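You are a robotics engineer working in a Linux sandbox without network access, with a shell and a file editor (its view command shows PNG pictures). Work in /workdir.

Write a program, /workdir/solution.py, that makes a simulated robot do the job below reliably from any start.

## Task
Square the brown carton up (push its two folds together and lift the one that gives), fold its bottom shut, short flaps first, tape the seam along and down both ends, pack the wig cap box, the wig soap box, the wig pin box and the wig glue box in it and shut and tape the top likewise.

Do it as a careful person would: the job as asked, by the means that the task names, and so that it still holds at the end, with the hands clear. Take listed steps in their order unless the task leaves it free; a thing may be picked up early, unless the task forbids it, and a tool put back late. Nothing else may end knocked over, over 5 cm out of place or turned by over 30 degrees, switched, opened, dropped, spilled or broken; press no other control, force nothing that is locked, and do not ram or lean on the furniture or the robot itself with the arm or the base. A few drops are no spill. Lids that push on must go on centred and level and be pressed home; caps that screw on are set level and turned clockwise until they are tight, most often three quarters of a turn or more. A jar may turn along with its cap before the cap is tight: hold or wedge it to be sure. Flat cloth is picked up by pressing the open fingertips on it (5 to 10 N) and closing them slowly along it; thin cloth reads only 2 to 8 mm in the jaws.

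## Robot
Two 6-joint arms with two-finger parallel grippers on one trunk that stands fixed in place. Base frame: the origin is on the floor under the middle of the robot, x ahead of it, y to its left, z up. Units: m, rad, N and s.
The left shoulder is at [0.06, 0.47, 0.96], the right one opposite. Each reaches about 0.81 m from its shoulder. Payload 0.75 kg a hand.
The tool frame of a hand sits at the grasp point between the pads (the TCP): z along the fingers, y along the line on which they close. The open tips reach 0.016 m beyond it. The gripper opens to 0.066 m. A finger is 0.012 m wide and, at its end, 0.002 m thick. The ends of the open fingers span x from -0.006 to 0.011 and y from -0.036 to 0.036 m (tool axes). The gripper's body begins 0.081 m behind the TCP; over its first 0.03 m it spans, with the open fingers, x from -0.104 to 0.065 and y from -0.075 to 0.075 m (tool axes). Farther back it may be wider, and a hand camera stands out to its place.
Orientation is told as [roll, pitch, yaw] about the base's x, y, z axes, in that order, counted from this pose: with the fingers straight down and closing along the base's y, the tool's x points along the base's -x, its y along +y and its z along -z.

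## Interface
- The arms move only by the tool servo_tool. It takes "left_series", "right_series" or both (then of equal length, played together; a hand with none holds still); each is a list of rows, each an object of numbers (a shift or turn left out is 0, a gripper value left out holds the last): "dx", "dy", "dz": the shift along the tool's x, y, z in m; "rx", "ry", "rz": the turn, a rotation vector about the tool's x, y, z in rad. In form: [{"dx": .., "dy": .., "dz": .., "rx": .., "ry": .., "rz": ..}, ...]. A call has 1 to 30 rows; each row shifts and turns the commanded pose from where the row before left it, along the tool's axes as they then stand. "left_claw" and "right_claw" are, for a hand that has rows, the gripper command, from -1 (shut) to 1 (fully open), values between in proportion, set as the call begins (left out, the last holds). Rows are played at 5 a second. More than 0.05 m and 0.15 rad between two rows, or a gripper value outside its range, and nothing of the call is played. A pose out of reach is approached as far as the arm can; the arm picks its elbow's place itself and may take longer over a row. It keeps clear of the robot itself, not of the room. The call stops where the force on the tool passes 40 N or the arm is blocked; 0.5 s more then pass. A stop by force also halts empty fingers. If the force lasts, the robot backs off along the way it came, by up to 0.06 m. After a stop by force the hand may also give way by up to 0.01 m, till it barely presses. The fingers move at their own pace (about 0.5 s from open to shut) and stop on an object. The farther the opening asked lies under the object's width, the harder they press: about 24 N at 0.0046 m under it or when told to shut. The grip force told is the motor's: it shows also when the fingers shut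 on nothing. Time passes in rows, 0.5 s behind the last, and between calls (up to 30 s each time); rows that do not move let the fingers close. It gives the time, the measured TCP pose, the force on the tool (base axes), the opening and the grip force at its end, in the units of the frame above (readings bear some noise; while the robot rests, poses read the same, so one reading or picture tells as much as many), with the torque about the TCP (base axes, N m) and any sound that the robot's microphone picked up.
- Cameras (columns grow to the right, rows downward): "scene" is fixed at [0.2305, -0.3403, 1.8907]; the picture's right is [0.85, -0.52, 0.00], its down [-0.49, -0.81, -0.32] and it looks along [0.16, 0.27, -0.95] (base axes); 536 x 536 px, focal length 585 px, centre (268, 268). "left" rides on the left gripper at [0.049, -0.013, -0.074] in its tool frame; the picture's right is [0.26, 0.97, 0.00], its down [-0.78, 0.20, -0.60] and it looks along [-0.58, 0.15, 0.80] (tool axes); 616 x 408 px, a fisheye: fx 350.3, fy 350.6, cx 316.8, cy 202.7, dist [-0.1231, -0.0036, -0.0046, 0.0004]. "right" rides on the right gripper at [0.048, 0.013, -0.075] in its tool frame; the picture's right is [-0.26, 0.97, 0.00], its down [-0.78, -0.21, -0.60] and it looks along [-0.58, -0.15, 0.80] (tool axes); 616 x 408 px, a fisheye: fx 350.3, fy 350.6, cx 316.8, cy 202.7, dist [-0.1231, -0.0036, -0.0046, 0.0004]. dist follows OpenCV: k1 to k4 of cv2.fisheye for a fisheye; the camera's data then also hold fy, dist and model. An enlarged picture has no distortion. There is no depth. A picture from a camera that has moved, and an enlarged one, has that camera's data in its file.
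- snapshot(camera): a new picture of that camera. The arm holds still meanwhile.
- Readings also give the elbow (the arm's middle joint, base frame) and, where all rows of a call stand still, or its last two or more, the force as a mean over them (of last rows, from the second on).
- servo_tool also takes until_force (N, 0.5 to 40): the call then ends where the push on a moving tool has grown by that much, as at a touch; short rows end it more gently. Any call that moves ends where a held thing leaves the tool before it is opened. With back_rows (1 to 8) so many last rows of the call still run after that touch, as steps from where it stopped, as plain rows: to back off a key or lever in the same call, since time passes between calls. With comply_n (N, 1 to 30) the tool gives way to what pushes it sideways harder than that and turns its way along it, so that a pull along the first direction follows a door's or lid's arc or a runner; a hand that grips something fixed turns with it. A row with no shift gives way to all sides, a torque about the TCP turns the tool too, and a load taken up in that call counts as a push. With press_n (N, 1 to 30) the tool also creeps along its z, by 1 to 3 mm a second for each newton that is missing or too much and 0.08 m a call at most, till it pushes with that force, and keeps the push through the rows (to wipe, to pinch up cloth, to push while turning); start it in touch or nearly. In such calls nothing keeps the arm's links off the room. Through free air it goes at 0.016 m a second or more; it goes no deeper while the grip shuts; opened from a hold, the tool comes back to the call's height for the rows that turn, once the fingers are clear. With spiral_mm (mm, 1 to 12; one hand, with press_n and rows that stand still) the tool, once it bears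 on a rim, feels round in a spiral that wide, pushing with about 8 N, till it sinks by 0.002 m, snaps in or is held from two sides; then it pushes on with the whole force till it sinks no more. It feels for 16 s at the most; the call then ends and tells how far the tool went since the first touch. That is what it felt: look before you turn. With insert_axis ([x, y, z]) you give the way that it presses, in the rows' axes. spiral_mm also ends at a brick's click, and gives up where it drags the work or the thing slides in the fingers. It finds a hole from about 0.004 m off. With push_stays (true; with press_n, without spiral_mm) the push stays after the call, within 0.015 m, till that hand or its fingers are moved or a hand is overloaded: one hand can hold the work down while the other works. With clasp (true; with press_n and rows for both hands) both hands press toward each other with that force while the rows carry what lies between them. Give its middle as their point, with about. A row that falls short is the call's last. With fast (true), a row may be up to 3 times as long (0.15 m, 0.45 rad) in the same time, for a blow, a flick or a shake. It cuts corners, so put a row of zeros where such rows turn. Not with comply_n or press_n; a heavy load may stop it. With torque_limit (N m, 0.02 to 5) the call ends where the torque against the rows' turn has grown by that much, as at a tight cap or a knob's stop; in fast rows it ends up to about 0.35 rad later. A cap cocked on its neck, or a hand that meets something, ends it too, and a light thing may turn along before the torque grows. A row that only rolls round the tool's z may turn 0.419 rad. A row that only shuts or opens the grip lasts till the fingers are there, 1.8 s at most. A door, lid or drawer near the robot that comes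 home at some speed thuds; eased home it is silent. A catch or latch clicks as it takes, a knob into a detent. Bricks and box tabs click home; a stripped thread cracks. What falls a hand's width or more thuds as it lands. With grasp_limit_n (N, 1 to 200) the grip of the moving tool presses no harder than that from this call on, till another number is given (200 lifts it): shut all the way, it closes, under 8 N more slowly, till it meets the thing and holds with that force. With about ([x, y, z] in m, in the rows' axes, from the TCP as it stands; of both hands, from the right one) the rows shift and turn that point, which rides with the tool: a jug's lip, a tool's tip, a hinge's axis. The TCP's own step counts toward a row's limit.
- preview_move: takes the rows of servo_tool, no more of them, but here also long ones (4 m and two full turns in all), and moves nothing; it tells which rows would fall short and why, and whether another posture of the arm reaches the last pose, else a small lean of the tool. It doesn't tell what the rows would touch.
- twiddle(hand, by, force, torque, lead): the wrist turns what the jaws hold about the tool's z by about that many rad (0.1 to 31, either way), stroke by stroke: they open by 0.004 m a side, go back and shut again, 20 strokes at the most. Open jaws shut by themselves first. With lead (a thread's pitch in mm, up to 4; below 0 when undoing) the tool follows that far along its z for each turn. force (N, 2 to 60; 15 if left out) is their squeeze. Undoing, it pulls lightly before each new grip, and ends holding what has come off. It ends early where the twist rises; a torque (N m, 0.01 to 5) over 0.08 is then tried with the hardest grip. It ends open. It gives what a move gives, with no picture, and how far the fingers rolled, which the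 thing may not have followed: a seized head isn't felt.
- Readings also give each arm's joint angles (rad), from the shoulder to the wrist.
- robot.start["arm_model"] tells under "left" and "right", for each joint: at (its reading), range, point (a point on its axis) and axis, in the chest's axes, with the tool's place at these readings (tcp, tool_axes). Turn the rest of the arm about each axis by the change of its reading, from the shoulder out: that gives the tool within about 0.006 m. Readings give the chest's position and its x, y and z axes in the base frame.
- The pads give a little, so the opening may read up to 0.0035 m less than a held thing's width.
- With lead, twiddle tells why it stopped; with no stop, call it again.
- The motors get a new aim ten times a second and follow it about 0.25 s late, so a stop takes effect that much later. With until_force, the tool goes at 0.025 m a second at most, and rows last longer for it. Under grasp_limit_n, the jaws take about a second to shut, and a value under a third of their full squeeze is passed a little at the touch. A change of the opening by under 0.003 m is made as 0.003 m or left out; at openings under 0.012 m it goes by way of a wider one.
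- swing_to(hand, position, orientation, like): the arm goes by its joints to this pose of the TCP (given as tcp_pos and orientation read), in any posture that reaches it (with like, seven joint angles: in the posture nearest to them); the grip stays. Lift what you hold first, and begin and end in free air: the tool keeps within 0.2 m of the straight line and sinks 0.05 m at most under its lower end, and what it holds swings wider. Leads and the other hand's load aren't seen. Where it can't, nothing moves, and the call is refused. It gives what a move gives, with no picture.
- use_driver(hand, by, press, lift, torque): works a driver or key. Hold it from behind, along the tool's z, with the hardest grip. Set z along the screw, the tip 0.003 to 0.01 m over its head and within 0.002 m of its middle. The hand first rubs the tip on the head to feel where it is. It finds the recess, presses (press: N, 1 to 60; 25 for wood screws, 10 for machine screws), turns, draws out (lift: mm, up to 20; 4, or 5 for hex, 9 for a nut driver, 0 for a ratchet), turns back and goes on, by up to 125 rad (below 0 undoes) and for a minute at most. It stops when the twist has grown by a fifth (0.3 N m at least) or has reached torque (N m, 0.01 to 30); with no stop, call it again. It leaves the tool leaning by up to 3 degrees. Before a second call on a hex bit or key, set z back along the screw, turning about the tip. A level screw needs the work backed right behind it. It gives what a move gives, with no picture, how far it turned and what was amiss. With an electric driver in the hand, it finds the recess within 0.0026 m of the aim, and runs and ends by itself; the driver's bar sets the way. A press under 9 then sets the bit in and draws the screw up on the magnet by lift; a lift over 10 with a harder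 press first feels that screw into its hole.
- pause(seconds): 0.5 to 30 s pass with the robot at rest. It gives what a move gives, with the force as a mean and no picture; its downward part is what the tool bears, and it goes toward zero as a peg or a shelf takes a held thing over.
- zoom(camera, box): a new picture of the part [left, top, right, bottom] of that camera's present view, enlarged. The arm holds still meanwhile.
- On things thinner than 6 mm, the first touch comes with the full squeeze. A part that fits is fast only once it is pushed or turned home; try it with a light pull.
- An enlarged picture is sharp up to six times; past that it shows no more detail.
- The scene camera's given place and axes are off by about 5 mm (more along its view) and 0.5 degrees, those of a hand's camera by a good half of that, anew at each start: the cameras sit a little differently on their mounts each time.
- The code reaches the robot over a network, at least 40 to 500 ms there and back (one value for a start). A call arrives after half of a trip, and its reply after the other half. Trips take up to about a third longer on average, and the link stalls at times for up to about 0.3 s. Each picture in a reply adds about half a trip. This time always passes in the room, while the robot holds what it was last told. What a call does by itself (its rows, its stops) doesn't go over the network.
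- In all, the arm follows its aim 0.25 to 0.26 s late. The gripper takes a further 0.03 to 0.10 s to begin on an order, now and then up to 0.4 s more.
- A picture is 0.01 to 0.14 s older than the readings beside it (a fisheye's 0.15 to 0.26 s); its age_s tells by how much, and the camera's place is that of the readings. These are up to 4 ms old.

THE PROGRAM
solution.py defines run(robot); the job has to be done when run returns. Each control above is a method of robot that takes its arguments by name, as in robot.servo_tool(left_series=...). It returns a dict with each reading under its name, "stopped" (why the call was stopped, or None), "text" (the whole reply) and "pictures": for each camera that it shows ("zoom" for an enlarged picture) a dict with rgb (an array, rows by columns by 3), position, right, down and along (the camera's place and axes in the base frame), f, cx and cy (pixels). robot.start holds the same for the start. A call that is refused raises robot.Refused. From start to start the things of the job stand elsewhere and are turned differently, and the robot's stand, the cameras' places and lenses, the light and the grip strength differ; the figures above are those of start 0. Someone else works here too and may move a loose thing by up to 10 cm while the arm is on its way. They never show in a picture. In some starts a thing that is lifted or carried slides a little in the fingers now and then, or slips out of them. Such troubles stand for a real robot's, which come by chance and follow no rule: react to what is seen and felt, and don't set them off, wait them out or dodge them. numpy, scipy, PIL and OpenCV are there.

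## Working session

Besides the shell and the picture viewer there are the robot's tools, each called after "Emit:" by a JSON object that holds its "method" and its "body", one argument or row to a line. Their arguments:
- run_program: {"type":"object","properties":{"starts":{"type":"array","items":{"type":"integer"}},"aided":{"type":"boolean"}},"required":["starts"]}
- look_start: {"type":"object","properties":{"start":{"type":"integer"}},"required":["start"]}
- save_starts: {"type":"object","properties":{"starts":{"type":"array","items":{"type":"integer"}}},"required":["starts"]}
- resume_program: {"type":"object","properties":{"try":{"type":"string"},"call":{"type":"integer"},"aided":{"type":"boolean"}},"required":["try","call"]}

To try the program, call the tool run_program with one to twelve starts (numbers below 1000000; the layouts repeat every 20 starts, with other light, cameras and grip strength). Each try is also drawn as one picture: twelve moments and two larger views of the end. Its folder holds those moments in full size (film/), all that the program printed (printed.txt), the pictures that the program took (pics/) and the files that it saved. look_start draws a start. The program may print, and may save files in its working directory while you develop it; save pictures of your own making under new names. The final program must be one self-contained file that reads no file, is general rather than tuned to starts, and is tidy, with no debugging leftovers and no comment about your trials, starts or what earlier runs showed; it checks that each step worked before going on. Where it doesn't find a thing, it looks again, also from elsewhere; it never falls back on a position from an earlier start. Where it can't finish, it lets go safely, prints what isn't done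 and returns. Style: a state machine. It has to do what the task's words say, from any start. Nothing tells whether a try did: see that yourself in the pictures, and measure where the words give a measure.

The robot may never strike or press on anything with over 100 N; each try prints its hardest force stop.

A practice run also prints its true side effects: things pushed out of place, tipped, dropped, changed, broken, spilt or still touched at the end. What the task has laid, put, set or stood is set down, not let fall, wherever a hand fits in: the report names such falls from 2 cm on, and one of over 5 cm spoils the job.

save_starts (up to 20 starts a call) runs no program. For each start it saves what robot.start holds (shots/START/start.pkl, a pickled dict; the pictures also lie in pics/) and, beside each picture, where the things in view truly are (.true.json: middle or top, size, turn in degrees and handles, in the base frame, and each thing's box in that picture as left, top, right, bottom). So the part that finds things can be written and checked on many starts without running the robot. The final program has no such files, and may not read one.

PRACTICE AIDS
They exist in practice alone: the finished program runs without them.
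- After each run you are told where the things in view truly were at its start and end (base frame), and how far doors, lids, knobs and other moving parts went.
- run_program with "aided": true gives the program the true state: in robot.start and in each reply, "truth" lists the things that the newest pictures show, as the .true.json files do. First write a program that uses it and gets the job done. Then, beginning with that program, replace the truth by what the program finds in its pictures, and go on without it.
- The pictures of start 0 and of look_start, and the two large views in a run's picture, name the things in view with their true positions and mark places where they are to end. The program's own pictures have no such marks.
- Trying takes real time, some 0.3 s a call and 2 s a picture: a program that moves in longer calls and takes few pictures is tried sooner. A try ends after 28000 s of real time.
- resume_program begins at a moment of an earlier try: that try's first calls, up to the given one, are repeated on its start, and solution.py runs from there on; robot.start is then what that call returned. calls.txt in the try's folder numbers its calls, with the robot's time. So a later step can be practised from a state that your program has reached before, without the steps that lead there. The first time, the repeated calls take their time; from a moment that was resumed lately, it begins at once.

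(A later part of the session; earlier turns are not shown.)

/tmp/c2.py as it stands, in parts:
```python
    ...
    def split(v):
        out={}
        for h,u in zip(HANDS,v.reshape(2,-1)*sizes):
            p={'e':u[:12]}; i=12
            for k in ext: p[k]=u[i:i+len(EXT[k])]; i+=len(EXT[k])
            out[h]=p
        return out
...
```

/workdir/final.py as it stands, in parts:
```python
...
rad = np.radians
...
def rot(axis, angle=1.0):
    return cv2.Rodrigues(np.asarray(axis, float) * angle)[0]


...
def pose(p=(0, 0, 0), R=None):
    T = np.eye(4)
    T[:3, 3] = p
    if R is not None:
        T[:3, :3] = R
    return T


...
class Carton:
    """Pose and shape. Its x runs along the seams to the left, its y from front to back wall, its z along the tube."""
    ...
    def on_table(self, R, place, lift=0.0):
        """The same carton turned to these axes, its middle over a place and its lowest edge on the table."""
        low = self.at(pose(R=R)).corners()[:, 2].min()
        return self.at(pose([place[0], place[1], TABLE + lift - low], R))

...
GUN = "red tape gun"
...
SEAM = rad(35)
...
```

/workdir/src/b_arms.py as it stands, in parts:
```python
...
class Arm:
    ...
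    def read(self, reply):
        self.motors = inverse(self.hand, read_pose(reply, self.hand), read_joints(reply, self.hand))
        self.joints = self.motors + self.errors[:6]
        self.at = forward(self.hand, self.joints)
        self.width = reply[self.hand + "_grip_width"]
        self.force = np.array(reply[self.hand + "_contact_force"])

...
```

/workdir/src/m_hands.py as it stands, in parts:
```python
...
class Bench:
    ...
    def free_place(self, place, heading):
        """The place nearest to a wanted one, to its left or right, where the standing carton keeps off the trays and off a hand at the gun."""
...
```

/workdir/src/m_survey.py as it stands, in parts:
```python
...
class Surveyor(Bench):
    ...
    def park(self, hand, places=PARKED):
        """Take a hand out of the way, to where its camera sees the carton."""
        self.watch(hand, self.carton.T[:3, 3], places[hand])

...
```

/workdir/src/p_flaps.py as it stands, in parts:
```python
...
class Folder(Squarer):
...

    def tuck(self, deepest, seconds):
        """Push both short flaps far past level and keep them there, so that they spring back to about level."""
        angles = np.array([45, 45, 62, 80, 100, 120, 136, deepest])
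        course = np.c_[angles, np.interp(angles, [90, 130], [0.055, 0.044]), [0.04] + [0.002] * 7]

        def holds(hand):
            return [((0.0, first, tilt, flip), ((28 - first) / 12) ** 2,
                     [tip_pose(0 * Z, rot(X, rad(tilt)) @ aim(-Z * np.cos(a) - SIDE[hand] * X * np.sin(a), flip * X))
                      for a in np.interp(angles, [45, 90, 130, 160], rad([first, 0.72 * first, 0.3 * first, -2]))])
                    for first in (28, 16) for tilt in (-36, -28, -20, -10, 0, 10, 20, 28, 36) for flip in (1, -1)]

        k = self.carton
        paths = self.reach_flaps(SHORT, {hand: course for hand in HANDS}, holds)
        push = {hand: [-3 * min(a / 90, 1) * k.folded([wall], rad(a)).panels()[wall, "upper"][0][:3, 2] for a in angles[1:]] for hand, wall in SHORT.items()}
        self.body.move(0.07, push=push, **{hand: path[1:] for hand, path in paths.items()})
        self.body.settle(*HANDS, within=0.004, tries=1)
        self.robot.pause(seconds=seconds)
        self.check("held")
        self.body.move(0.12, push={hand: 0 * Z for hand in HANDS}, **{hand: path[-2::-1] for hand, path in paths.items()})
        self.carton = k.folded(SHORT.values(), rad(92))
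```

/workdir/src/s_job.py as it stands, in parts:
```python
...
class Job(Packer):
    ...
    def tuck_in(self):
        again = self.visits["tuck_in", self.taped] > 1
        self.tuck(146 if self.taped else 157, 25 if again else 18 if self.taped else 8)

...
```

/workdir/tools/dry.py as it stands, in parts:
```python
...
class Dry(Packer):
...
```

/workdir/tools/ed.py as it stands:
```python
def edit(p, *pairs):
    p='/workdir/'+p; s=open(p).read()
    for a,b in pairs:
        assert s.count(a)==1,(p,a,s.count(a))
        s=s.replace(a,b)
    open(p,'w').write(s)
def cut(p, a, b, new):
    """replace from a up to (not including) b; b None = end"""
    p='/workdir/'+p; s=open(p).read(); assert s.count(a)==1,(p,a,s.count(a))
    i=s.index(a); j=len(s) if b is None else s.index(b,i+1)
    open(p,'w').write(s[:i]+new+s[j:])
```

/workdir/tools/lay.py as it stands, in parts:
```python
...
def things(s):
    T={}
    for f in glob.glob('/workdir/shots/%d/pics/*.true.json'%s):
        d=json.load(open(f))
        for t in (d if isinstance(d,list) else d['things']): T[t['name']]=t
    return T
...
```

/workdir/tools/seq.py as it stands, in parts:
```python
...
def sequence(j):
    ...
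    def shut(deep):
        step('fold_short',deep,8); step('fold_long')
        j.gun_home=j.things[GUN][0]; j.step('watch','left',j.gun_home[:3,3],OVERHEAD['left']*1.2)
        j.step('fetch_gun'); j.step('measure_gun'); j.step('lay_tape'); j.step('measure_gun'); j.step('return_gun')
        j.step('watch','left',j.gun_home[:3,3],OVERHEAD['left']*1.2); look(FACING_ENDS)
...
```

```bash
cd /workdir; sed -i "s/step('fold_short',deep,8); step('fold_long')/step('fold',SHORT); step('tuck',deep,8); step('fold',LONG)/" tools/seq.py
cat > /tmp/df.py <<'EOF'
import sys
src=open('/workdir/tools/dry.py').read().split("if __name__")[0]; exec(src)
for n in map(int,sys.argv[1:]):
    j=Dry(n); j.gun_home=j.things[GUN][0]; tape=j.free_place([0.39,0.105],SEAM)
    for top in (0,1):
      for dx,dy,da in ((0,0,0),(0.012,0.012,7),(-0.012,-0.012,-7)):
        k=Carton(pose(),np.pi/2,rad([90]*4+[-35,0,-35,0]) if top else [0]*8)
        j.carton=k.on_table(rot(Z,SEAM+rad(da)),tape+[dx,dy]); out=[]
        for name,a in (('fold',(SHORT,)),('tuck',(146 if top else 157,8)),('fold',(LONG,))):
            j.keys=[]; j.lines=[]; t0=time.process_time()
            try:
                j.park('left'); j.park('right'); j.lines=[]; getattr(j,name)(*a); e=''
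            except Trouble as x: e='FAIL'
            out.append(' '.join('%s%.0f'%x for x in j.lines if x[0][0]!='t' or x[1]>6)+' '+' '.join('%s g%s'%(','.join('%d'%round(np.degrees(v) if name=='fold' and i<2 else v) for i,v in enumerate(k_[1:])),g) for k_,g in j.keys)+e+' c%.1f'%(time.process_time()-t0))
        print(n,(tape*1000).round(),top,da,' | '.join(out))
EOF
python3 /tmp/df.py 9 3 2 13
```

```text
9 [390. 105.] 0 0 R0 L2 14897 g184 18335 g154 36,0,1 g37 28,27,-1 g14 c0.8 | R5 L8 200 g180 220 g154 28,20,-1 g18 28,0,-1 g5 c1.0 | R1 L0 11459 g180 14897 g154 36,-27,-1 g40 28,0,1 g46 c0.7
9 [390. 105.] 0 7 R1 L1 13751 g173 19481 g152 36,0,1 g37 36,27,-1 g15 c0.9 | R10 L8 200 g181 220 g155 28,28,-1 g8 28,10,-1 g10 c1.0 | R1 L0 11459 g181 11459 g156 36,-27,-1 g34 28,-14,1 g47 c0.8
9 [390. 105.] 0 -7 R0 L2 11459 g179 19481 g158 36,0,1 g28 36,40,-1 g13 c0.9 | R4 L8 200 g179 220 g156 28,20,-1 g18 16,0,-1 g5 c1.0 | R0 L0 11459 g179 14897 g158 36,-14,-1 g62 28,0,1 g47 c0.7
9 [390. 105.] 1 0 R2 L1 13751 g104 1146 g143 28,0,1 g16 28,-27,1 g21 c1.0 | R2 L1 20 g156 240 g155 28,10,-1 g16 28,-10,1 g17 c0.7 | R1 L1 1146 g156 13751 g155 36,-27,-1 g40 28,14,1 g47 c0.6
9 [390. 105.] 1 7 R1 L1 14897 g147 19481 g147 36,14,1 g20 28,-27,1 g21 c0.9 | R4 L0 20 g147 220 g164 28,10,-1 g16 28,0,1 g26 c0.7 | R1 L1 0 g148 12605 g164 36,-27,-1 g34 28,27,1 g47 c0.6
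9 [390. 105.] 1 -7 R4 L1 14897 g128 19481 g141 28,-14,1 g11 28,-40,1 g17 c1.2 | R1 L1 40 g163 260 g151 28,10,-1 g16 28,-10,1 g17 c0.6 | R1 L0 1146 g163 13751 g151 36,-14,-1 g62 28,14,1 g47 c0.6
3 [384. 129.] 0 0 R0 L2 16043 g184 18335 g154 36,0,1 g37 36,27,-1 g15 c0.8 | R10 L7 200 g179 220 g154 28,28,-1 g8 28,10,-1 g10 c1.0 | R1 L0 11459 g179 13751 g154 36,-27,-1 g40 28,14,1 g47 c0.7
3 [384. 129.] 0 7 R1 L1 14897 g175 19481 g152 36,0,1 g28 36,27,-1 g16 c0.9 | R24 L4 200 g181 220 g155 28,36,-1 g-9 28,-20,1 g17 c1.0 | R2 L0 3438 g167 11459 g156 36,-40,-1 g19 28,14,-1 g46 c0.7
3 [384. 129.] 0 -7 R0 L3 5730 g185 19481 g158 36,0,1 g32 28,27,-1 g14 c0.9 | R6 L7 200 g179 220 g156 28,20,-1 g18 28,0,-1 g5 c1.0 | R1 L0 11459 g179 14897 g158 36,-14,-1 g62 28,0,1 g47 c0.7
3 [384. 129.] 1 0 R2 L1 13751 g100 0 g142 28,0,1 g19 28,-27,1 g26 c1.0 | R4 L0 20 g156 240 g155 28,20,-1 g14 28,0,1 g19 c0.6 | R1 L1 1146 g156 13751 g155 36,-27,-1 g40 28,14,1 g47 c0.5
3 [384. 129.] 1 7 R1 L1 14897 g142 19481 g147 36,0,1 g25 28,-27,1 g21 c0.8 | R8 L0 20 g147 220 g164 28,20,-1 g14 28,0,1 g19 c0.6 | R2 L1 0 g148 12605 g164 36,-27,-1 g34 36,27,1 g44 c0.5
3 [384. 129.] 1 -7 R7 L1 16043 g138 19481 g141 28,-14,1 g5 28,-40,1 g17 c1.0 | R2 L1 40 g163 260 g151 28,10,-1 g16 28,-10,1 g17 c0.6 | R1 L1 2292 g163 13751 g151 36,-14,-1 g58 28,14,1 g47 c0.5
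2 [399.  69.] 0 0 R1 L2 16043 g184 0 g153 36,0,1 g28 36,40,-1 g13 c0.7 | R6 L6 200 g181 200 g154 28,-10,1 g10 16,-20,1 g16 c1.1 | R1 L0 2292 g178 4584 g153 36,-27,-1 g40 28,0,-1 g46 c0.6
2 [399.  69.] 0 7 R1 L2 8021 g177 19481 g152 36,14,1 g27 28,27,-1 g14 c0.8 | R7 L5 200 g182 220 g155 28,-10,1 g10 28,-20,1 g17 c1.1 | R1 L0 2292 g168 4584 g156 36,-27,-1 g34 28,0,-1 g46 c0.6
2 [399.  69.] 0 -7 R0 L4 6875 g186 19481 g158 36,0,1 g28 36,40,-1 g13 c0.8 | R5 L8 220 g166 220 g156 28,-10,1 g10 16,-20,1 g16 c1.1 | R0 L1 2292 g187 3438 g153 36,-14,-1 g62 28,14,1 g47 c0.7
2 [399.  69.] 1 0 R2 L2 13751 g109 1146 g143 28,0,1 g21 28,-27,1 g21 c0.9 | R1 L1 20 g156 220 g156 28,0,-1 g27 28,-10,1 g17 c0.6 | R1 L1 1146 g156 13751 g155 36,-27,-1 g40 28,14,1 g47 c0.6
2 [399.  69.] 1 7 R1 L1 13751 g117 0 g148 36,14,1 g26 28,-27,1 g21 c0.9 | R1 L1 20 g147 220 g164 28,10,-1 g16 28,-10,1 g17 c0.6 | R1 L1 1146 g147 12605 g164 36,-27,-1 g34 28,27,-1 g37 c0.6
2 [399.  69.] 1 -7 R3 L2 6875 g170 19481 g141 28,0,1 g11 20,-40,1 g20 c1.3 | R0 L2 40 g163 220 g149 28,0,-1 g27 16,-10,1 g16 c0.7 | R0 L0 1146 g163 13751 g151 36,-14,-1 g62 28,14,1 g47 c0.6
13 [390. 105.] 0 0 R0 L2 14897 g184 18335 g154 36,0,1 g37 28,27,-1 g14 c0.8 | R5 L8 200 g180 220 g154 28,20,-1 g18 28,0,-1 g5 c1.0 | R1 L0 11459 g180 14897 g154 36,-27,-1 g40 28,0,1 g46 c0.7
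13 [390. 105.] 0 7 R1 L1 13751 g173 19481 g152 36,0,1 g37 36,27,-1 g15 c0.9 | R10 L8 200 g181 220 g155 28,28,-1 g8 28,10,-1 g10 c1.0 | R1 L0 11459 g181 11459 g156 36,-27,-1 g34 28,-14,1 g47 c0.8
13 [390. 105.] 0 -7 R0 L2 11459 g179 19481 g158 36,0,1 g28 36,40,-1 g13 c0.9 | R4 L8 200 g179 220 g156 28,20,-1 g18 16,0,-1 g5 c1.0 | R0 L0 11459 g179 14897 g158 36,-14,-1 g62 28,0,1 g47 c0.7
13 [390. 105.] 1 0 R2 L1 13751 g104 1146 g143 28,0,1 g16 28,-27,1 g21 c1.0 | R2 L1 20 g156 240 g155 28,10,-1 g16 28,-10,1 g17 c0.7 | R1 L1 1146 g156 13751 g155 36,-27,-1 g40 28,14,1 g47 c0.6
13 [390. 105.] 1 7 R1 L1 14897 g147 19481 g147 36,14,1 g20 28,-27,1 g21 c0.9 | R4 L0 20 g147 220 g164 28,10,-1 g16 28,0,1 g26 c0.7 | R1 L1 0 g148 12605 g164 36,-27,-1 g34 28,27,1 g47 c0.6
13 [390. 105.] 1 -7 R4 L1 14897 g128 19481 g141 28,-14,1 g11 28,-40,1 g17 c1.3 | R1 L1 40 g163 260 g151 28,10,-1 g16 28,-10,1 g17 c0.7 | R1 L0 1146 g163 13751 g151 36,-14,-1 g62 28,14,1 g47 c0.6
```

```bash
cd /workdir; python3 - <<'EOF'
exec(open('/workdir/tools/ed.py').read())
edit('src/p_flaps.py',('def tuck(self, deepest, seconds):','def tuck(self, seconds):'),('120, 136, deepest])','120, 136, 148])'))
edit('src/s_job.py',('''        again = self.visits["tuck_in", self.taped] > 1
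        self.tuck(146 if self.taped else 157, 25 if again else 18 if self.taped else 8)''','''        self.tuck(30 if self.visits["tuck_in", self.taped] > 1 else 18)'''))
EOF
sed -i "s/step('tuck',deep,8)/step('tuck',8)/" tools/seq.py
python3 tools/sl.py 095_start2 139 | cut -c1-260;  python3 tools/sl.py 095_start13 139 | cut -c1-260
```

```text
===== 095_start2 look@139 {396,80,866 az40 co86 -4,15,-1,43 q0.14 !TRUE 404,75,866 az39 co86 -1,13,-1,40} 
short_flaps@148 look@157 {396,82,866 az39 co92 -5,101,-1,96 q0.11 !TRUE 406,78,866 az38 co91 -1,94,-1,95} 
long_flaps@165 look@174 {411,72,866 az33 co93 50,101,52,96 q0.12 !TRUE 420,67,866 az33 co92 51,94,51,95} 
fetch@181 HELD -55,-17,15 132,1 q0.87 
tape@211 
put_back@241 HELD -57,-18,15 131,-5 q0.88 inspect@266 {411,72,866 az33 co92 90,101,90,96 q0.08 !TRUE 419,70,866 az33 co92 90,94,90,95} tape [1. 1. 1.] 
turn_over@273 look@283 {402,80,855 az33 co89 90,101,90,96 q0.07 !TRUE 411,79,853 az32 co92 90,94,90,95} 
turn_over@292 look@300 {406,85,792 az33 co91 -1,0,-1,2 q0.09 !TRUE 414,81,792 az33 co88 1,0,0,0} 
shift@309 look@316 {388,-1,792 az3 co91 2,-1,-4,5 q0.12 !TRUE 398,-2,792 az2 co88 1,0,0,0} 
spread@325 look@333 {387,1,792 az5 co91 -36,-4,-38,2 q0.10 !TRUE 396,-1,792 az2 co88 -35,0,-36,0} 
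pack@340 count@358 {387,2,792 az6 co91 -35,-2,-37,2 q0.09 !TRUE 396,-1,792 az2 co88 -35,0,-36,0} 
pack@364 count@382 {387,1,792 az5 co91 -37,-3,-38,2 q0.08 !TRUE 396,-1,792 az2 co88 -35,0,-36,0} 
pack@388 count@407 {394,2,792 az5 co91 -38,0,-38,-1 q0.08 !TRUE 399,0,792 az2 co88 -35,0,-36,0} 
pack@413 count@432 {392,3,792 az3 co91 -35,0,-38,-2 q0.09 !TRUE 399,0,792 az2 co88 -35,0,-36,0} look@450 {390,2,792 az5 co91 -34,-4,-38,2 q0.08 !TRUE 399,0,792 az2 co88 -35,0,-36,0} 
shift@456 look@464 {393,82,792 az30 co91 -35,-4,-35,4 q0.10 !TRUE 405,80,792 az30 co88 -35,0,-34,0} 
short_flaps@473 look@483 {385,83,792 az35 co91 -34,84,-34,79 q0.09 !TRUE 395,81,792 az34 co88 -35,85,-34,78} 
short_flaps@490 look@500 {387,83,792 az35 co91 -34,86,-36,89 q0.09 !TRUE 396,80,792 az33 co88 -35,86,-34,89} 
long_flaps@507 look@516 {371,98,792 az32 co91 47,86,55,89 q0.09 !TRUE 384,95,792 az30 co88 51,89,51,89} 
shift@523 look@530 {392,80,792 az37 co91 53,86,52,89 q0.10 !TRUE 404,78,792 az37 co88 51,89,51,89} 
fetch@539 HELD -47,-16,13 131,0 q0.88 
tape@570 
put_back@600 HELD -49,-18,14 131,-2 q0.89 inspect@625 {396,80,792 az38 co91 20,88,68,93 q0.07 !TRUE 405,78,792 az37 co88 90,90,90,90} tape [1. 1. 1.] **END done taped 2 [] t1170**
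===== 095_start13 look@139 
short_flaps@148 look@157 
long_flaps@165 look@174 {407,104,866 az32 co92 53,102,55,102 q0.11 !TRUE 406,103,866 az32 co91 52,96,52,92} 
fetch@181 HELD -43,-18,3 131,0 q0.93 
tape@211 
put_back@242 HELD -46,-18,2 130,-2 q0.93 inspect@267 {407,106,866 az33 co91 90,102,90,102 q0.08 !TRUE 406,107,866 az32 co91 90,97,91,94} tape [1.     0.6667 1.    ] 
fetch@274 HELD -47,-18,12 130,0 q0.91 
tape@304 **TROUBLE the roller has caught on something** retreat@332 
put_back@335 HELD -55,-18,11 128,-2 q0.90 inspect@359 {410,111,866 az32 co91 90,102,90,102 q0.08 !TRUE 409,112,866 az31 co91 90,96,91,94} tape [1.     0.9524 1.    ] 
shift@366 look@373 {391,102,866 az36 co92 90,102,90,102 q0.09 !TRUE 389,103,866 az36 co91 90,96,91,93} 
turn_over@382 look@391 {400,110,856 az36 co92 90,102,90,102 q0.08 !TRUE 396,110,853 az37 co91 90,96,91,93} 
turn_over@400 look@408 travel left 13.5 2 
shift@417 look@424 
spread@433 look@441 
pack@448 count@467 
pack@473 count@491 
pack@497 count@516 
pack@522 count@545 look@563 
shift@569 look@577 
short_flaps@586 look@596 
long_flaps@603 look@612 
fetch@619 HELD -45,-18,11 131,0 q0.89 
tape@649 
put_back@678 HELD -47,-18,12 130,-1 q0.90 inspect@703 {395,95,792 az36 co88 90,85,90,89 q0.05} {398,95,792 az36 co88 70,85,58,89 q0.10 !TRUE 397,97,792 az36 co89 90,90,90,90} tape [0. 1. 1.] 
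fetch@717 HELD -44,-18,7 131,0 q0.92 
tape@747 
put_back@775 HELD -49,-18,7 130,0 q0.92 inspect@800 tape [0.3333 1.     1.    ] 
fetch@807 HELD -45,-18,13 131,0 q0.88 
tape@837 
put_back@865 HELD -48,-18,13 131,-2 q0.89 inspect@890 {404,104,792 az36 co88 90,85,90,89 q0.05} tape [0. 1. 1.] 
fetch@897 HELD -46,-18,8 131,1 q0.91 **GIVE UP tape the roller has caught on something** HELD -49,-17,6 131,1 q0.91 **END tape taped 1 [] t1956**
```

```bash
cd /workdir; cat src/q_tape.py; ls runs/095_start2 | head -30
```

```text
# ---------------------------------------------------------------- the tape gun

ROLLER, ROLLER_RADIUS = np.array([0.1415, -0.0505, 0.003]), 0.012
PINCHED = np.array([-0.095, -0.0175, 0.004])
HUNG = np.array([-0.107, -0.02, 0.014])
CHOKED = np.array([-0.046, -0.019, 0.012])
PIVOT = rad(130)
FREE, TRAILS, LEADS = rad([0, 3, -6])
GUN_WEIGHT, SLIDING = 3.0, 0.026
LOOSE, SWIVEL, FIRM, HARDEST = 6, 10, 21, 200
BALANCED = rad(21.3)
HALF = LENGTH / 2 + CARD
END, TOP = HALF + ROLLER_RADIUS, ROLLER_RADIUS
FACING_ENDS = {"left": ((0.12, 0.3, 0.22), (0.08, 0.3, 0.22)), "right": ((-0.16, -0.25, 0.25), (-0.12, -0.28, 0.25))}
GUN_BALLS = np.array([(141.5, -50.5, z, 12) for z in (-17, 0, 17)] + [(x, -17.5, 0, 17) for x in (-137, -110, -80, -50)]
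                     + [(37 + 32 * np.cos(a), 9 + 32 * np.sin(a), z, 22) for a in np.arange(8) * np.pi / 4 for z in (-7, 7)]
                     + [(105, -30, z, 16) for z in (-13, 13)]) / 1000


def gun_hold(pivot, pinch=PINCHED, play=0.0):
    """The tool in the gun's frame, once the gun has swung this far between the fingertips and tipped in its play."""
    return pose(pinch, rot(Z, -play) @ rot(Y, -pivot) @ DOWN) @ pose((0.004 - TIP) * Z)


def gun_raised(G, angle, tilt, pinch, lean=0.0, play=0.0):
    """The tool's pose, tilted by so much, when the gun that lay at G is raised about its roller by an angle."""
    share = angle / (np.pi / 2)
    R = G[:3, :3] @ rot(Y, angle) @ rot(Z, lean * share ** 2)
    edge = ROLLER * [1, 1, 0] - HALVES[GUN] * Z
    drawn = np.array([-np.clip(G[0, 3] - 0.33, 0.07, 0.16), 0.04, 0])
    foot = apply(G, edge + drawn * min(1.6 * share + 0.6 * min(share, 0.45), 1)) + ROLLER_RADIUS * np.sin(angle) * Z
    return pose(foot - R @ edge, R) @ gun_hold(angle + tilt, pinch, play * share ** 2)


def gun_standing(G, pinch, pivot, play=0.0):
    return gun_raised(G, np.pi / 2, pivot - np.pi / 2, pinch, BALANCED, play)


def gun_on(roller, lean):
    """The gun in a seam's frame (x the way of taping, z up), its handle leaning ahead of the roller."""
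    R = rot(Y, lean) @ np.column_stack([-Z, -X, Y])
    return pose(roller - R @ ROLLER, R)


def seam_frame(k):
    return k.T @ pose((HEIGHT / 2 + CARD) * Z, rot(Z, np.pi))


def fit_hold(colours, tool):
    """Pinch, pivot and play of the gun in the fingers, as some views from the other hand show them; and how well they do."""
    covers = [Cover(picture, GUN) for picture in colours]
    steps = np.r_[0.004, 0.002, 0.004, rad(3), rad(2)]

    def weights(values):
        return covered(covers, GUN, tool @ inv(gun_hold(values[3], values[:3], values[4])), HALVES[GUN])

    def polished(values):
        simplex = values / steps + np.r_[np.zeros((1, 5)), np.eye(5)]
        return steps * minimize(lambda v: -weights(v * steps)[0], simplex[0], method="Nelder-Mead",
                                options={"initial_simplex": simplex, "xatol": 0.05, "fatol": np.inf}).x

    tries = sorted((np.array([x, PINCHED[1], z, pivot, 0]) for x in np.arange(-0.12, -0.02, 0.012) for z in (-0.012, 0, 0.012)
                    for pivot in rad(np.arange(90, 170, 8))), key=lambda values: weights(values)[0])
    best = max(map(polished, tries[-3:]), key=lambda values: weights(values)[0])
    weight, pixels = weights(best)
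    return best, weight / (pixels + 300)


def tape_shares(views, k):
    """How much of the tape shows in some views: down the far wall, along the seam, and down the near wall."""
    S, colours, shares = seam_frame(k), [Colours(view) for view in views], []
    walls = [(side * X, [[(side * HALF, 0, -z) for z in np.linspace(0.008, 0.03, 6)]]) for side in (-1, 1)]
    for normal, places in (walls[0], (Z, [[(s, y, 0) for s in np.linspace(-0.1, 0.1, 21)] for y in (-0.006, 0.006)]), walls[1]):
        points, shown = apply(S, places), 0
        for picture in colours:
            facing = unit(picture.view.T[:3, 3] - points) @ S[:3, :3] @ normal > 0.2
            shown = np.maximum(shown, facing * read_out(picture.orange.astype(np.float32), picture.view.pixels(points)))
        shares.append((shown > 0.3).all(0).mean())
    return np.array(shares)


class Taper(Folder):

    def carry(self, pivot, pinch, play=FREE):
        self.pivot, self.pinch, self.play = pivot, pinch, play
        self.loads["left"] = np.c_[apply(inv(gun_hold(pivot, pinch, FREE)), GUN_BALLS[:, :3]), GUN_BALLS[:, 3]]

    def grip_handle(self, force, rows=4):
        self.body.grip(rows=rows, limit=force, left=0.0)
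        if not 0.016 < self.body["left"].width < 0.03:
            raise Trouble("the fingers aren't on the gun's handle")

    def regrip(self, T, force):
        """Slide the open fingers along the handle of the standing gun, and shut them again."""
        self.body.grip(rows=2, left=SLIDING)
        self.gcheck("open")
        self.body.move(0.08, left=T)
        self.gcheck("slid")
        jammed = abs(self.body["left"].width - SLIDING) > 0.0012
        self.grip_handle(force)
        if jammed:
            raise Trouble("the handle has jammed in the fingers")

    def fetch_gun(self):
        """Pinch the handle, lift the gun till it hangs, stand it on its roller and take it again close to the roll."""
        G = self.things[GUN][0]
        rising = [shifted(gun_raised(G, s * np.pi / 2, s ** 2 * (PIVOT - np.pi / 2), PINCHED), 0.05 * s ** 4 * Z) for s in np.linspace(0, 1, 9)]
        self.enter(choose("left", [(0, 0, [shifted(rising[0], 0.07 * Z)] + rising)], hand_balls("left", 0.05), self.fixed(but=[GUN]),
                          None, self.body["left"].joints), 0.05)
        self.body.move(0.08, left=shifted(rising[0], 0.033 * Z))
        if not self.stays(GUN, "left"):
            raise Trouble("the tape gun has been moved")
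        self.body.move(0.08, left=rising[0])
        self.body.settle("left")
        self.grip_handle(FIRM)
        self.gcheck("gripped")
        del self.things[GUN]
        self.carry(PIVOT, HUNG)
        self.body.move(0.12, push={"left": np.outer(np.linspace(1, GUN_WEIGHT, 8), Z)}, left=rising[1:])
        self.gcheck("lifted")
        self.grip_handle(LOOSE, 5)
        self.gcheck("hangs")
        self.grip_handle(FIRM, 1)
        standing = gun_standing(G, HUNG, PIVOT)
        self.body.move(0.08, push={"left": [GUN_WEIGHT * Z, 0 * Z]}, left=[shifted(standing, 0.02 * Z), standing])
        self.gcheck("stands")
        self.regrip(gun_standing(G, CHOKED, PIVOT), HARDEST)
        self.carry(PIVOT, CHOKED)
        self.body.move(0.1, push={"left": GUN_WEIGHT * Z}, left=shifted(self.body["left"].goal, 0.04 * Z))
        self.gcheck("lifted")

    def measure_gun(self):
        """Show the gun to the right hand's camera from two sides, to find how it sits in the fingers."""
        left, axes = self.body["left"], seam_frame(self.carton)[:3, :3]
        self.enter(choose("left", [(0, 0, [self.gun_at(-0.03, 0.08, 0, FREE)])], self.shape("left"), self.fixed(), None, left.joints))
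        for bearings in ((35, 75), (25, 60)):
            views = []
            for a in rad(bearings):
                self.watch("right", apply(left.at @ inv(gun_hold(self.pivot, self.pinch)), 0.02 * X),
                           [axes @ [r * np.cos(a), r * np.sin(a), z] for r, z in ((0.28, 0.1), (0.28, 0.04), (0.24, 0.15))])
                views += self.views("right")
                views[-1].hidden = []
            values, quality = fit_hold([Colours(view) for view in views], left.at)
            self.hcheck(views, values, quality)
            if quality > 0.6:
                return self.carry(values[3], values[:3], values[4])
        raise Trouble("the gun doesn't show in the left hand")

    def return_gun(self):
        """Stand the gun on its roller, take it again far up the handle and lay it down where it lay."""
        G = self.gun_home
        standing = gun_standing(G, self.pinch, self.pivot, 0.8 * self.play)
        sliding = [gun_standing(G, PINCHED + 0.006 * Z, pivot) for pivot in (PIVOT, rad(110))]
        sinking = [gun_raised(G, rad(angle), rad(tilt), PINCHED + 0.006 * Z * angle / 90, BALANCED)
                   for angle, tilt in ((77, 33), (64, 46), (52, 38), (40, 28), (27, 18), (13, 8), (0, 0))]
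        path = [shifted(standing, 0.05 * Z), standing] + sliding + sinking
        self.enter(choose("left", [(0, 0, path)], hand_balls("left", 0.03), self.fixed(), None, self.body["left"].joints))
        self.gcheck("above")
        self.body.move(0.06, push={"left": [GUN_WEIGHT * Z, 0 * Z]}, left=[shifted(standing, 0.012 * Z), shifted(standing, -0.003 * Z)])
        self.gcheck("stands")
        self.regrip(sliding, FIRM)
        self.carry(rad(110), PINCHED)
        self.gcheck("shut")
        self.body.move(0.1, push={"left": Z}, left=sinking[:2])
        self.gcheck("tilted")
        self.grip_handle(SWIVEL, 1)
        self.body.move(0.12, left=sinking[2:])
        self.gcheck("lies")
        self.body.grip(rows=2, limit=HARDEST, left=0.045)
        self.loads["left"], self.things[GUN] = NO_LOAD, (G, HALVES[GUN])
        self.body.move(0.12, push={"left": 0 * Z}, left=shifted(sinking[-1], 0.08 * Z))
        self.gcheck("left")

    def hold_flaps(self, along=0.07):
        """Press both long flaps flat with the open fingertips of the right hand."""
        S = seam_frame(self.carton)
        options = []
        for lean in (25, 35, 45):
            for flip in (1, -1):
                R = rot(Y, rad(lean)) @ aim(-Z, flip * Y)
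                options.append(((lean, flip), ((lean - 35) / 20) ** 2, [S @ tip_pose(along * X + z * Z, R, 0.005 * np.sign(-R[2, 0])) for z in (0.075, 0.04, 0.0)]))
        way = choose("right", options, hand_balls("right", 0.052), self.fixed(), None, self.body["right"].joints)
        self.enter(way, 0.052)
        self.body.move(0.06, push={"right": [0 * Z, -9 * Z]}, right=[way.path[1], shifted(way.path[2], 0.005 * Z)])
        self.check("holds")
        if self.body["right"].miss()[2] > 0.008:
            raise Trouble("the long flaps don't go down")

    def hold_side(self):
        """Move the right hand out of the gun's way, and pin the carton down beside the seam."""
        S = seam_frame(self.carton)
        lane = [(S @ pose([0.1, 0, 0.15]), np.array([0.25, 0.032, 0.15]))]
        options = []
        for out in (20, 30, 40, 50):
            for ahead in (0, 15, 30, 45):
                for spin in range(0, 360, 45):
                    R = rot(Y, rad(ahead)) @ rot(X, rad(-out)) @ DOWN @ rot(Z, rad(spin))
                    side = S @ tip_pose(np.array([0.06, 0.058, 0.0]), R)
                    options.append(((out, ahead, spin), (out / 50) ** 2 + (ahead / 60) ** 2, [shifted(side, 0.03 * Z), side]))
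        way = choose("right", options, hand_balls("right", 0), self.fixed() + lane, None, self.body["right"].joints, 0.03)
        self.body.move(0.08, right=shifted(self.body["right"].goal, 0.03 * Z), push={"right": 0 * Z})
        self.body.move(0.12, {"right": 0.0}, right=way.path[0])
        self.body.move(0.05, right=shifted(way.path[1], 0.004 * Z), push={"right": -9 * Z})

    def gun_at(self, s, z, lean, play):
        """The left hand's pose that puts the roller's axle at a place along the seam and over the carton's top."""
        return seam_frame(self.carton) @ gun_on(np.array([s, 0, z]), rad(lean)) @ gun_hold(self.pivot, self.pinch, play)

    def roll(self, *stations, speed=0.05):
        """Take the roller through stations (s, z, lean, play, push along, push down); tells what was heard."""
        ahead = seam_frame(self.carton)[:3, 0]
        self.body.move(speed, rows=2, left=[self.gun_at(*at[:4]) for at in stations],
                       push={"left": [(GUN_WEIGHT - at[5]) * Z + at[4] * ahead for at in stations]})
        self.gcheck(str(np.round(stations[-1], 3).tolist()))
        if np.linalg.norm(self.body["left"].miss()) > 0.011 or not 0.016 < self.body["left"].width < 0.0265:
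            raise Trouble("the roller has caught on something")
        return str(self.body.reply.get("heard"))

    def bear(self, s, way, z, lean, play):
        """Press the roller on an end wall till the tape takes or the load spreads the fingers; gives where it was sent."""
        least = self.body["left"].width
        for depth in np.arange(0, 0.037, 0.006):
            heard = self.roll((s + way * depth, z, lean, play, way * 3.5, 0))
            least = min(least, self.body["left"].width)
            if "rip" in heard or self.body["left"].width > least + 0.0014:
                break
        return s + way * (depth + 0.005)

    def run_tape(self):
        """Roll the tape up the far wall, along the seam and down the near wall, and cut it there."""
        self.roll((-END - 0.02, 0.02, 0, FREE, 0, 0), (-END - 0.02, -0.043, 0, FREE, 0, 0), speed=0.08)
        s = self.bear(-END - 0.004, 1, -0.043, 10, TRAILS)
        self.roll((s, -0.004, 10, TRAILS, 3.5, 0), speed=0.03)
        self.roll((-END, 0.002, 6, FREE, 0, 0), (-END, 0.022, 6, FREE, 0, 0), (0.02 - HALF, 0.022, 6, FREE, 0, 0))
        self.roll((0.02 - HALF, TOP, 8, FREE, 0, 6))
        self.roll((0.012 - HALF, TOP, 8, FREE, 0, 6))
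        self.roll((-0.075, TOP, 8, FREE, 0, 7))
        self.roll((-0.045, TOP, 8, FREE, 0, 7))
        self.hold_side()
        for s in (0.0, 0.05, HALF - 0.01):
            self.roll((s, TOP, 8, FREE, 0, 6.5))
        self.roll((HALF - 0.01, TOP + 0.015, 15, FREE, 0, 0), (END + 0.012, TOP + 0.008, 54, FREE, 0, 0), speed=0.1)
        self.roll((END + 0.012, -0.019, 54, FREE, 0, 0))
        s = self.bear(END + 0.004, -1, -0.019, 52, LEADS)
        self.roll((s, -0.044, 52, LEADS, -3.5, 0), speed=0.03)
        for lean in (44, 38, 32):
            if "snap" in self.roll((s, -0.044, lean, LEADS, -3.5, 0), speed=0.1):
                break

    def lift_gun(self):
        """Take the roller off the carton from wherever it is, and far enough up to part tape that still runs to it."""
        G = inv(seam_frame(self.carton)) @ self.body["left"].at @ inv(gun_hold(self.pivot, self.pinch))
        s, _, z = apply(G, ROLLER)
        lean = np.degrees(np.arctan2(-G[0, 0], -G[2, 0]))
        out = np.sign(s) * (END + 0.035) if z < 0.005 and abs(s) > 0.07 else s
        stations = ((out, z + 0.005, lean), (out, max(z, 0.03), min(lean, 20)), (np.clip(s, -HALF, HALF), 0.08 if z < -0.02 else 0.125, 5))
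        self.body.move(0.1, left=[self.gun_at(*at, FREE) for at in stations], push={"left": np.tile(GUN_WEIGHT * Z, (3, 1))})

    def lay_tape(self):
        """Hold the long flaps down with the right hand and tape them with the left."""
        stations = ((-END - 0.03, 0.03, 0, FREE), (-END - 0.03, -0.045, 0, FREE), (0, TOP, 8, FREE), (END, TOP, 8, FREE), (END, -0.05, 52, LEADS))
        way = choose("left", [(0, 0, [self.gun_at(*at) for at in stations])], self.shape("left"), self.fixed(), None, self.body["left"].joints)
        self.enter(way)
        self.hold_flaps()
        self.carton = self.carton.folded(("front", "back"), np.pi / 2)
        try:
            self.run_tape()
        finally:
            self.lift_gun()
        self.body.move(0.08, right=shifted(self.body["right"].goal, 0.06 * Z), push={"right": 0 * Z})
calls.txt
ck_0.pkl
ck_104.pkl
ck_112.pkl
ck_119.pkl
ck_122.pkl
ck_131.pkl
ck_139.pkl
ck_148.pkl
ck_157.pkl
ck_165.pkl
ck_174.pkl
ck_181.pkl
ck_211.pkl
ck_241.pkl
ck_266.pkl
ck_273.pkl
ck_283.pkl
ck_292.pkl
ck_300.pkl
ck_309.pkl
ck_316.pkl
ck_325.pkl
ck_333.pkl
ck_340.pkl
ck_358.pkl
ck_364.pkl
ck_382.pkl
ck_388.pkl
ck_407.pkl
```

```bash
cd /workdir; R=1 python3 tools/sl.py 095_start13 211 242 | cut -c1-170; R=1 python3 tools/sl.py 095_start13 304 335 | cut -c1-170 | tail -12;  R=1 python3 tools/sl.py 095_start13 649 678 | cut -c1-170; R=1 python3 tools/sl.py 095_start13 747 775 | cut -c1-170 | head -8; ls runs/095_start13 | grep -v ck_ | tr '\n' ' ' | cut -c1-1500
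```

```text
===== 095_start13 
tape@211 
  218 to -146,-43 l0: m 2,1,-3 w21.8 R 1,-3,-4 pv130 pl-0.5 at -140,1,-45 l-1 ax 1,57,1  
  219 to -130,-43 l10: m 0,0,-1 w21.8 R 1,-3,-4 pv130 pl0.5 at -124,2,-44 l9 ax 1,57,1  
  220 to -124,-43 l10: m -2,0,0 w21.8 R 1,-3,-4 pv130 pl1.3 at -123,1,-44 l10 ax 2,57,1  
  221 to -118,-43 l10: m -3,0,1 w22.0 R 1,-3,-4 pv130 pl2.7 at -124,1,-43 l12 ax 1,57,1 rip 
  222 to -112,-4 l10: m 1,-2,7 w22.4 R 1,-3,-4 pv128 pl4.4 at -120,6,3 l13 ax 0,57,3 rip, rip 
  223 to -94,22 l6: m -1,-1,0 w21.8 R 1,-3,-4 pv128 pl0.7 at -94,7,21 l7 ax -1,57,3  
  224 to -94,12 l8: m -2,0,-1 w21.8 R 1,-3,-4 pv129 pl0.2 at -93,6,11 l8 ax -2,57,2  
  225 to -102,12 l8: m 1,2,-1 w21.8 R 1,-3,-4 pv130 pl-0.2 at -95,3,10 l7 ax -1,57,1  
  226 to -75,12 l8: m -4,-1,-1 w21.8 R 1,-3,-4 pv130 pl-0.7 at -77,1,10 l8 ax 1,57,1 rip 
  227 to -45,12 l8: m -2,0,-1 w21.8 R 1,-3,-4 pv130 pl-0.5 at -46,3,9 l8 ax 0,57,1 rip 
  231 to 0,12 l8: m -2,1,-1 w21.8 R 1,-1,-3 pv130 pl-0.6 at 0,4,10 l8 ax -1,57,1 rip 
  232 to 50,12 l8: m -2,1,-1 w21.8 R 1,-1,-3 pv131 pl-0.6 at 49,4,10 l8 ax -1,57,1 rip 
  233 to 104,12 l8: m -1,-3,-1 w21.8 R 1,-1,-3 pv130 pl-0.6 at 106,1,10 l7 ax -2,57,1 rip 
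  234 to 138,20 l54: m 0,-1,2 w21.8 R 1,-1,-3 pv131 pl-0.3 at 141,3,18 l53 ax 0,57,1  
  235 to 138,-19 l54: m 2,-1,2 w21.8 R 1,-1,-3 pv130 pl-0.6 at 143,3,-21 l53 ax 0,57,1  
  236 to 130,-19 l52: m 0,-1,0 w22.0 R 0,-1,-3 pv130 pl-3.2 at 127,2,-18 l53 ax 0,57,1  
  237 to 124,-19 l52: m 1,-1,1 w22.4 R 0,-1,-3 pv130 pl-4.8 at 126,5,-21 l51 ax 1,57,1 rip 
  238 to 119,-44 l52: m 3,-1,1 w22.7 R 0,-1,-3 pv129 pl-5.8 at 126,7,-49 l50 ax 2,57,1 rip 
  239 to 119,-44 l44: m 2,0,0 w22.7 R 0,-1,-3 pv129 pl-5.9 at 126,7,-49 l42 ax 1,57,2  
  240 to 119,-44 l38: m 3,-1,1 w22.7 R -1,-1,-3 pv129 pl-5.6 at 128,7,-47 l36 ax 1,57,2 snap 
put_back@242 HELD -46,-18,2 130,-2 q0.93
  318 to -45,12 l8: m -3,-1,-1 w21.8 R 2,-7,-4 pv128 pl-0.2 at -47,1,9 l8 ax 1,57,1 rip 
  322 to 0,12 l8: m -2,0,-1 w21.8 R 2,-4,-3 pv129 pl-0.2 at -1,1,9 l8 ax 1,57,1 rip 
  323 to 50,12 l8: m -4,0,-1 w21.8 R 2,-4,-3 pv129 pl0.2 at 47,2,9 l8 ax 1,57,1 rip 
  324 to 104,12 l8: m -2,-2,-1 w21.8 R 2,-4,-3 pv129 pl-0.1 at 104,1,10 l8 ax -3,57,1 rip 
  325 to 138,20 l54: m 0,-2,2 w21.8 R 2,-4,-3 pv128 pl-0.9 at 138,6,12 l52 ax 1,57,2  
  326 to 138,-19 l54: m 3,-1,3 w21.8 R 1,-4,-3 pv128 pl-1.4 at 142,6,-27 l52 ax 1,57,2  
  327 to 130,-19 l52: m 0,-1,2 w22.4 R 1,-4,-3 pv127 pl-4.5 at 126,8,-24 l52 ax 2,57,2  
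  328 to 124,-19 l52: m 3,-2,2 w22.7 R 1,-4,-3 pv127 pl-5.9 at 126,8,-26 l50 ax 2,57,2  
  329 to 118,-19 l52: m 5,-3,2 w22.9 R 0,-4,-3 pv127 pl-5.8 at 124,9,-28 l50 ax 3,57,2  
  330 to 112,-19 l52: m 9,-3,1 w22.9 R -1,-3,-3 pv127 pl-5.9 at 123,7,-31 l49 ax 3,57,2  
  331 to 106,-19 l52: m 12,-3,1 w23.1 R -2,-1,-3 pv127 pl-6.1 at 122,10,-33 l48 ax 3,57,3  **TROUBLE the roller has caught on something** retreat@332 
put_back@335 HELD -55,-18,11 128,-2 q0.90
===== 095_start13 
tape@649 
  656 to -146,-43 l0: m 3,1,2 w21.8 R -1,2,-4 pv129 pl-0.2 at -141,7,-41 l-0 ax -3,57,2  
  657 to -130,-43 l10: m -1,0,0 w21.8 R -1,2,-4 pv129 pl0.9 at -126,1,-44 l9 ax 1,57,1  
  658 to -124,-43 l10: m -1,0,1 w22.0 R -1,2,-4 pv129 pl1.7 at -125,1,-43 l10 ax 1,57,1 rip 
  659 to -119,-4 l10: m -2,0,2 w22.0 R -1,2,-4 pv129 pl2.9 at -125,5,-4 l11 ax 1,57,2 rip 
  660 to -94,22 l6: m 0,0,-2 w21.8 R -1,2,-4 pv129 pl0.8 at -95,6,18 l7 ax -3,57,2 rip 
  661 to -94,12 l8: m 0,0,0 w21.8 R -1,2,-4 pv130 pl0.2 at -92,2,11 l8 ax -2,57,1  
  662 to -102,12 l8: m 3,2,0 w21.8 R -1,2,-4 pv131 pl-0.2 at -94,-1,10 l7 ax 2,57,0  
  663 to -75,12 l8: m -2,0,0 w21.8 R -1,2,-4 pv131 pl-1.0 at -73,-2,10 l7 ax 0,57,0 rip 
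  664 to -45,12 l8: m -1,0,-1 w21.8 R -1,2,-4 pv131 pl-0.8 at -43,-1,10 l7 ax 0,57,0 rip 
  668 to 0,12 l8: m -4,0,0 w21.8 R 2,2,-3 pv130 pl-0.7 at 0,-1,10 l7 ax 0,57,0 rip 
  669 to 50,12 l8: m -4,-2,-1 w21.8 R 1,2,-3 pv131 pl-0.5 at 48,-2,10 l8 ax -1,57,0 rip 
  670 to 104,12 l8: m -3,3,0 w21.8 R 1,2,-3 pv131 pl-0.6 at 103,3,10 l8 ax -1,57,0 rip 
  671 to 138,20 l54: m -1,-1,3 w21.8 R 1,2,-3 pv131 pl-0.4 at 141,-1,18 l52 ax -1,57,0  
  672 to 138,-19 l54: m -1,-1,2 w21.8 R 1,2,-3 pv131 pl-0.7 at 141,0,-21 l52 ax 0,57,0  
  673 to 130,-19 l52: m -2,0,-1 w22.0 R 1,2,-3 pv131 pl-3.0 at 124,-2,-18 l53 ax -1,57,0 rip 
  674 to 124,-44 l52: m 1,1,2 w22.0 R 0,2,-3 pv131 pl-3.7 at 125,1,-42 l52 ax -1,57,1  
  675 to 124,-44 l44: m -1,1,1 w22.4 R 0,2,-3 pv130 pl-4.4 at 124,3,-45 l44 ax -1,57,1 rip 
  676 to 124,-44 l38: m 0,-1,1 w22.4 R 0,1,-3 pv130 pl-4.9 at 126,1,-45 l37 ax -1,57,1 snap 
put_back@678 HELD -47,-18,12 130,-1 q0.90
===== 095_start13 
tape@747 
  753 to -146,-43 l0: m 3,-1,1 w21.8 R 1,-1,-4 pv130 pl-0.8 at -138,1,-41 l-1 ax 0,57,1  
  754 to -130,-43 l10: m -1,-2,2 w21.8 R 1,-1,-4 pv130 pl1.5 at -129,0,-41 l10 ax 0,57,1 rip 
  755 to -124,-4 l10: m 0,-1,4 w22.0 R 1,-1,-4 pv130 pl2.5 at -127,5,-1 l11 ax 0,57,2 rip 
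  756 to -94,22 l6: m 1,0,-1 w21.8 R 1,-1,-4 pv130 pl0.7 at -93,2,20 l7 ax 0,57,1  
  757 to -94,12 l8: m 1,-1,-1 w21.8 R 1,-1,-4 pv131 pl0.4 at -92,-2,10 l8 ax 0,57,0 rip 
  758 to -102,12 l8: m 2,1,-1 w21.8 R 1,-1,-4 pv131 pl-0.9 at -92,0,11 l6 ax 0,57,0  
calls.txt film film.png hist.pkl log.txt pics printed.txt solution.py v_058_look.pkl v_072_look.pkl v_097_look.pkl v_113_look.pkl v_132_look.pkl v_148_look.pkl v_165_look.pkl v_181_look.pkl v_185_tape.pkl v_190_tape.pkl v_211_held.pkl v_252_held.pkl v_267_tape.pkl v_274_look.pkl v_278_tape.pkl v_283_tape.pkl v_304_held.pkl v_344_held.pkl v_359_tape.pkl v_366_look.pkl v_382_look.pkl v_400_look.pkl v_417_look.pkl v_433_look.pkl v_448_look.pkl v_452_cap.pkl v_457_cap.pkl v_471_cap.pkl v_473_look.pkl v_477_soap.pkl v_482_soap.pkl v_495_soap.pkl v_497_look.pkl v_501_pin.pkl v_507_pin.pkl v_520_pin.pkl v_522_look.pkl v_526_glue.pkl v_530_glue.pkl v_536_glue.pkl v_549_glue.pkl v_553_glue.pkl v_557_glue.pkl v_561_glue.pkl v_563_look.pkl v_569_look.pkl v_586_look.pkl v_603_look.pkl v_619_look.pkl v_623_tape.pkl v_628_tape.pkl v_649_held.pkl v_688_held.pkl v_703_tape.pkl v_710_look.pkl v_717_look.pkl v_721_tape.pkl v_726_tape.pkl v_747_held.pkl v_785_held.pkl v_800_tape.pkl v_807_look.pkl v_811_tape.pkl v_816_tape.pkl v_837_held.pkl v_875_held.pkl v_890_tape.pkl v_897_look.pkl v_901_tape.pkl v_906_tape.pkl v_927_held.pkl v_939_held.pkl v_954_tape.pkl v_cal.pkl 
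```

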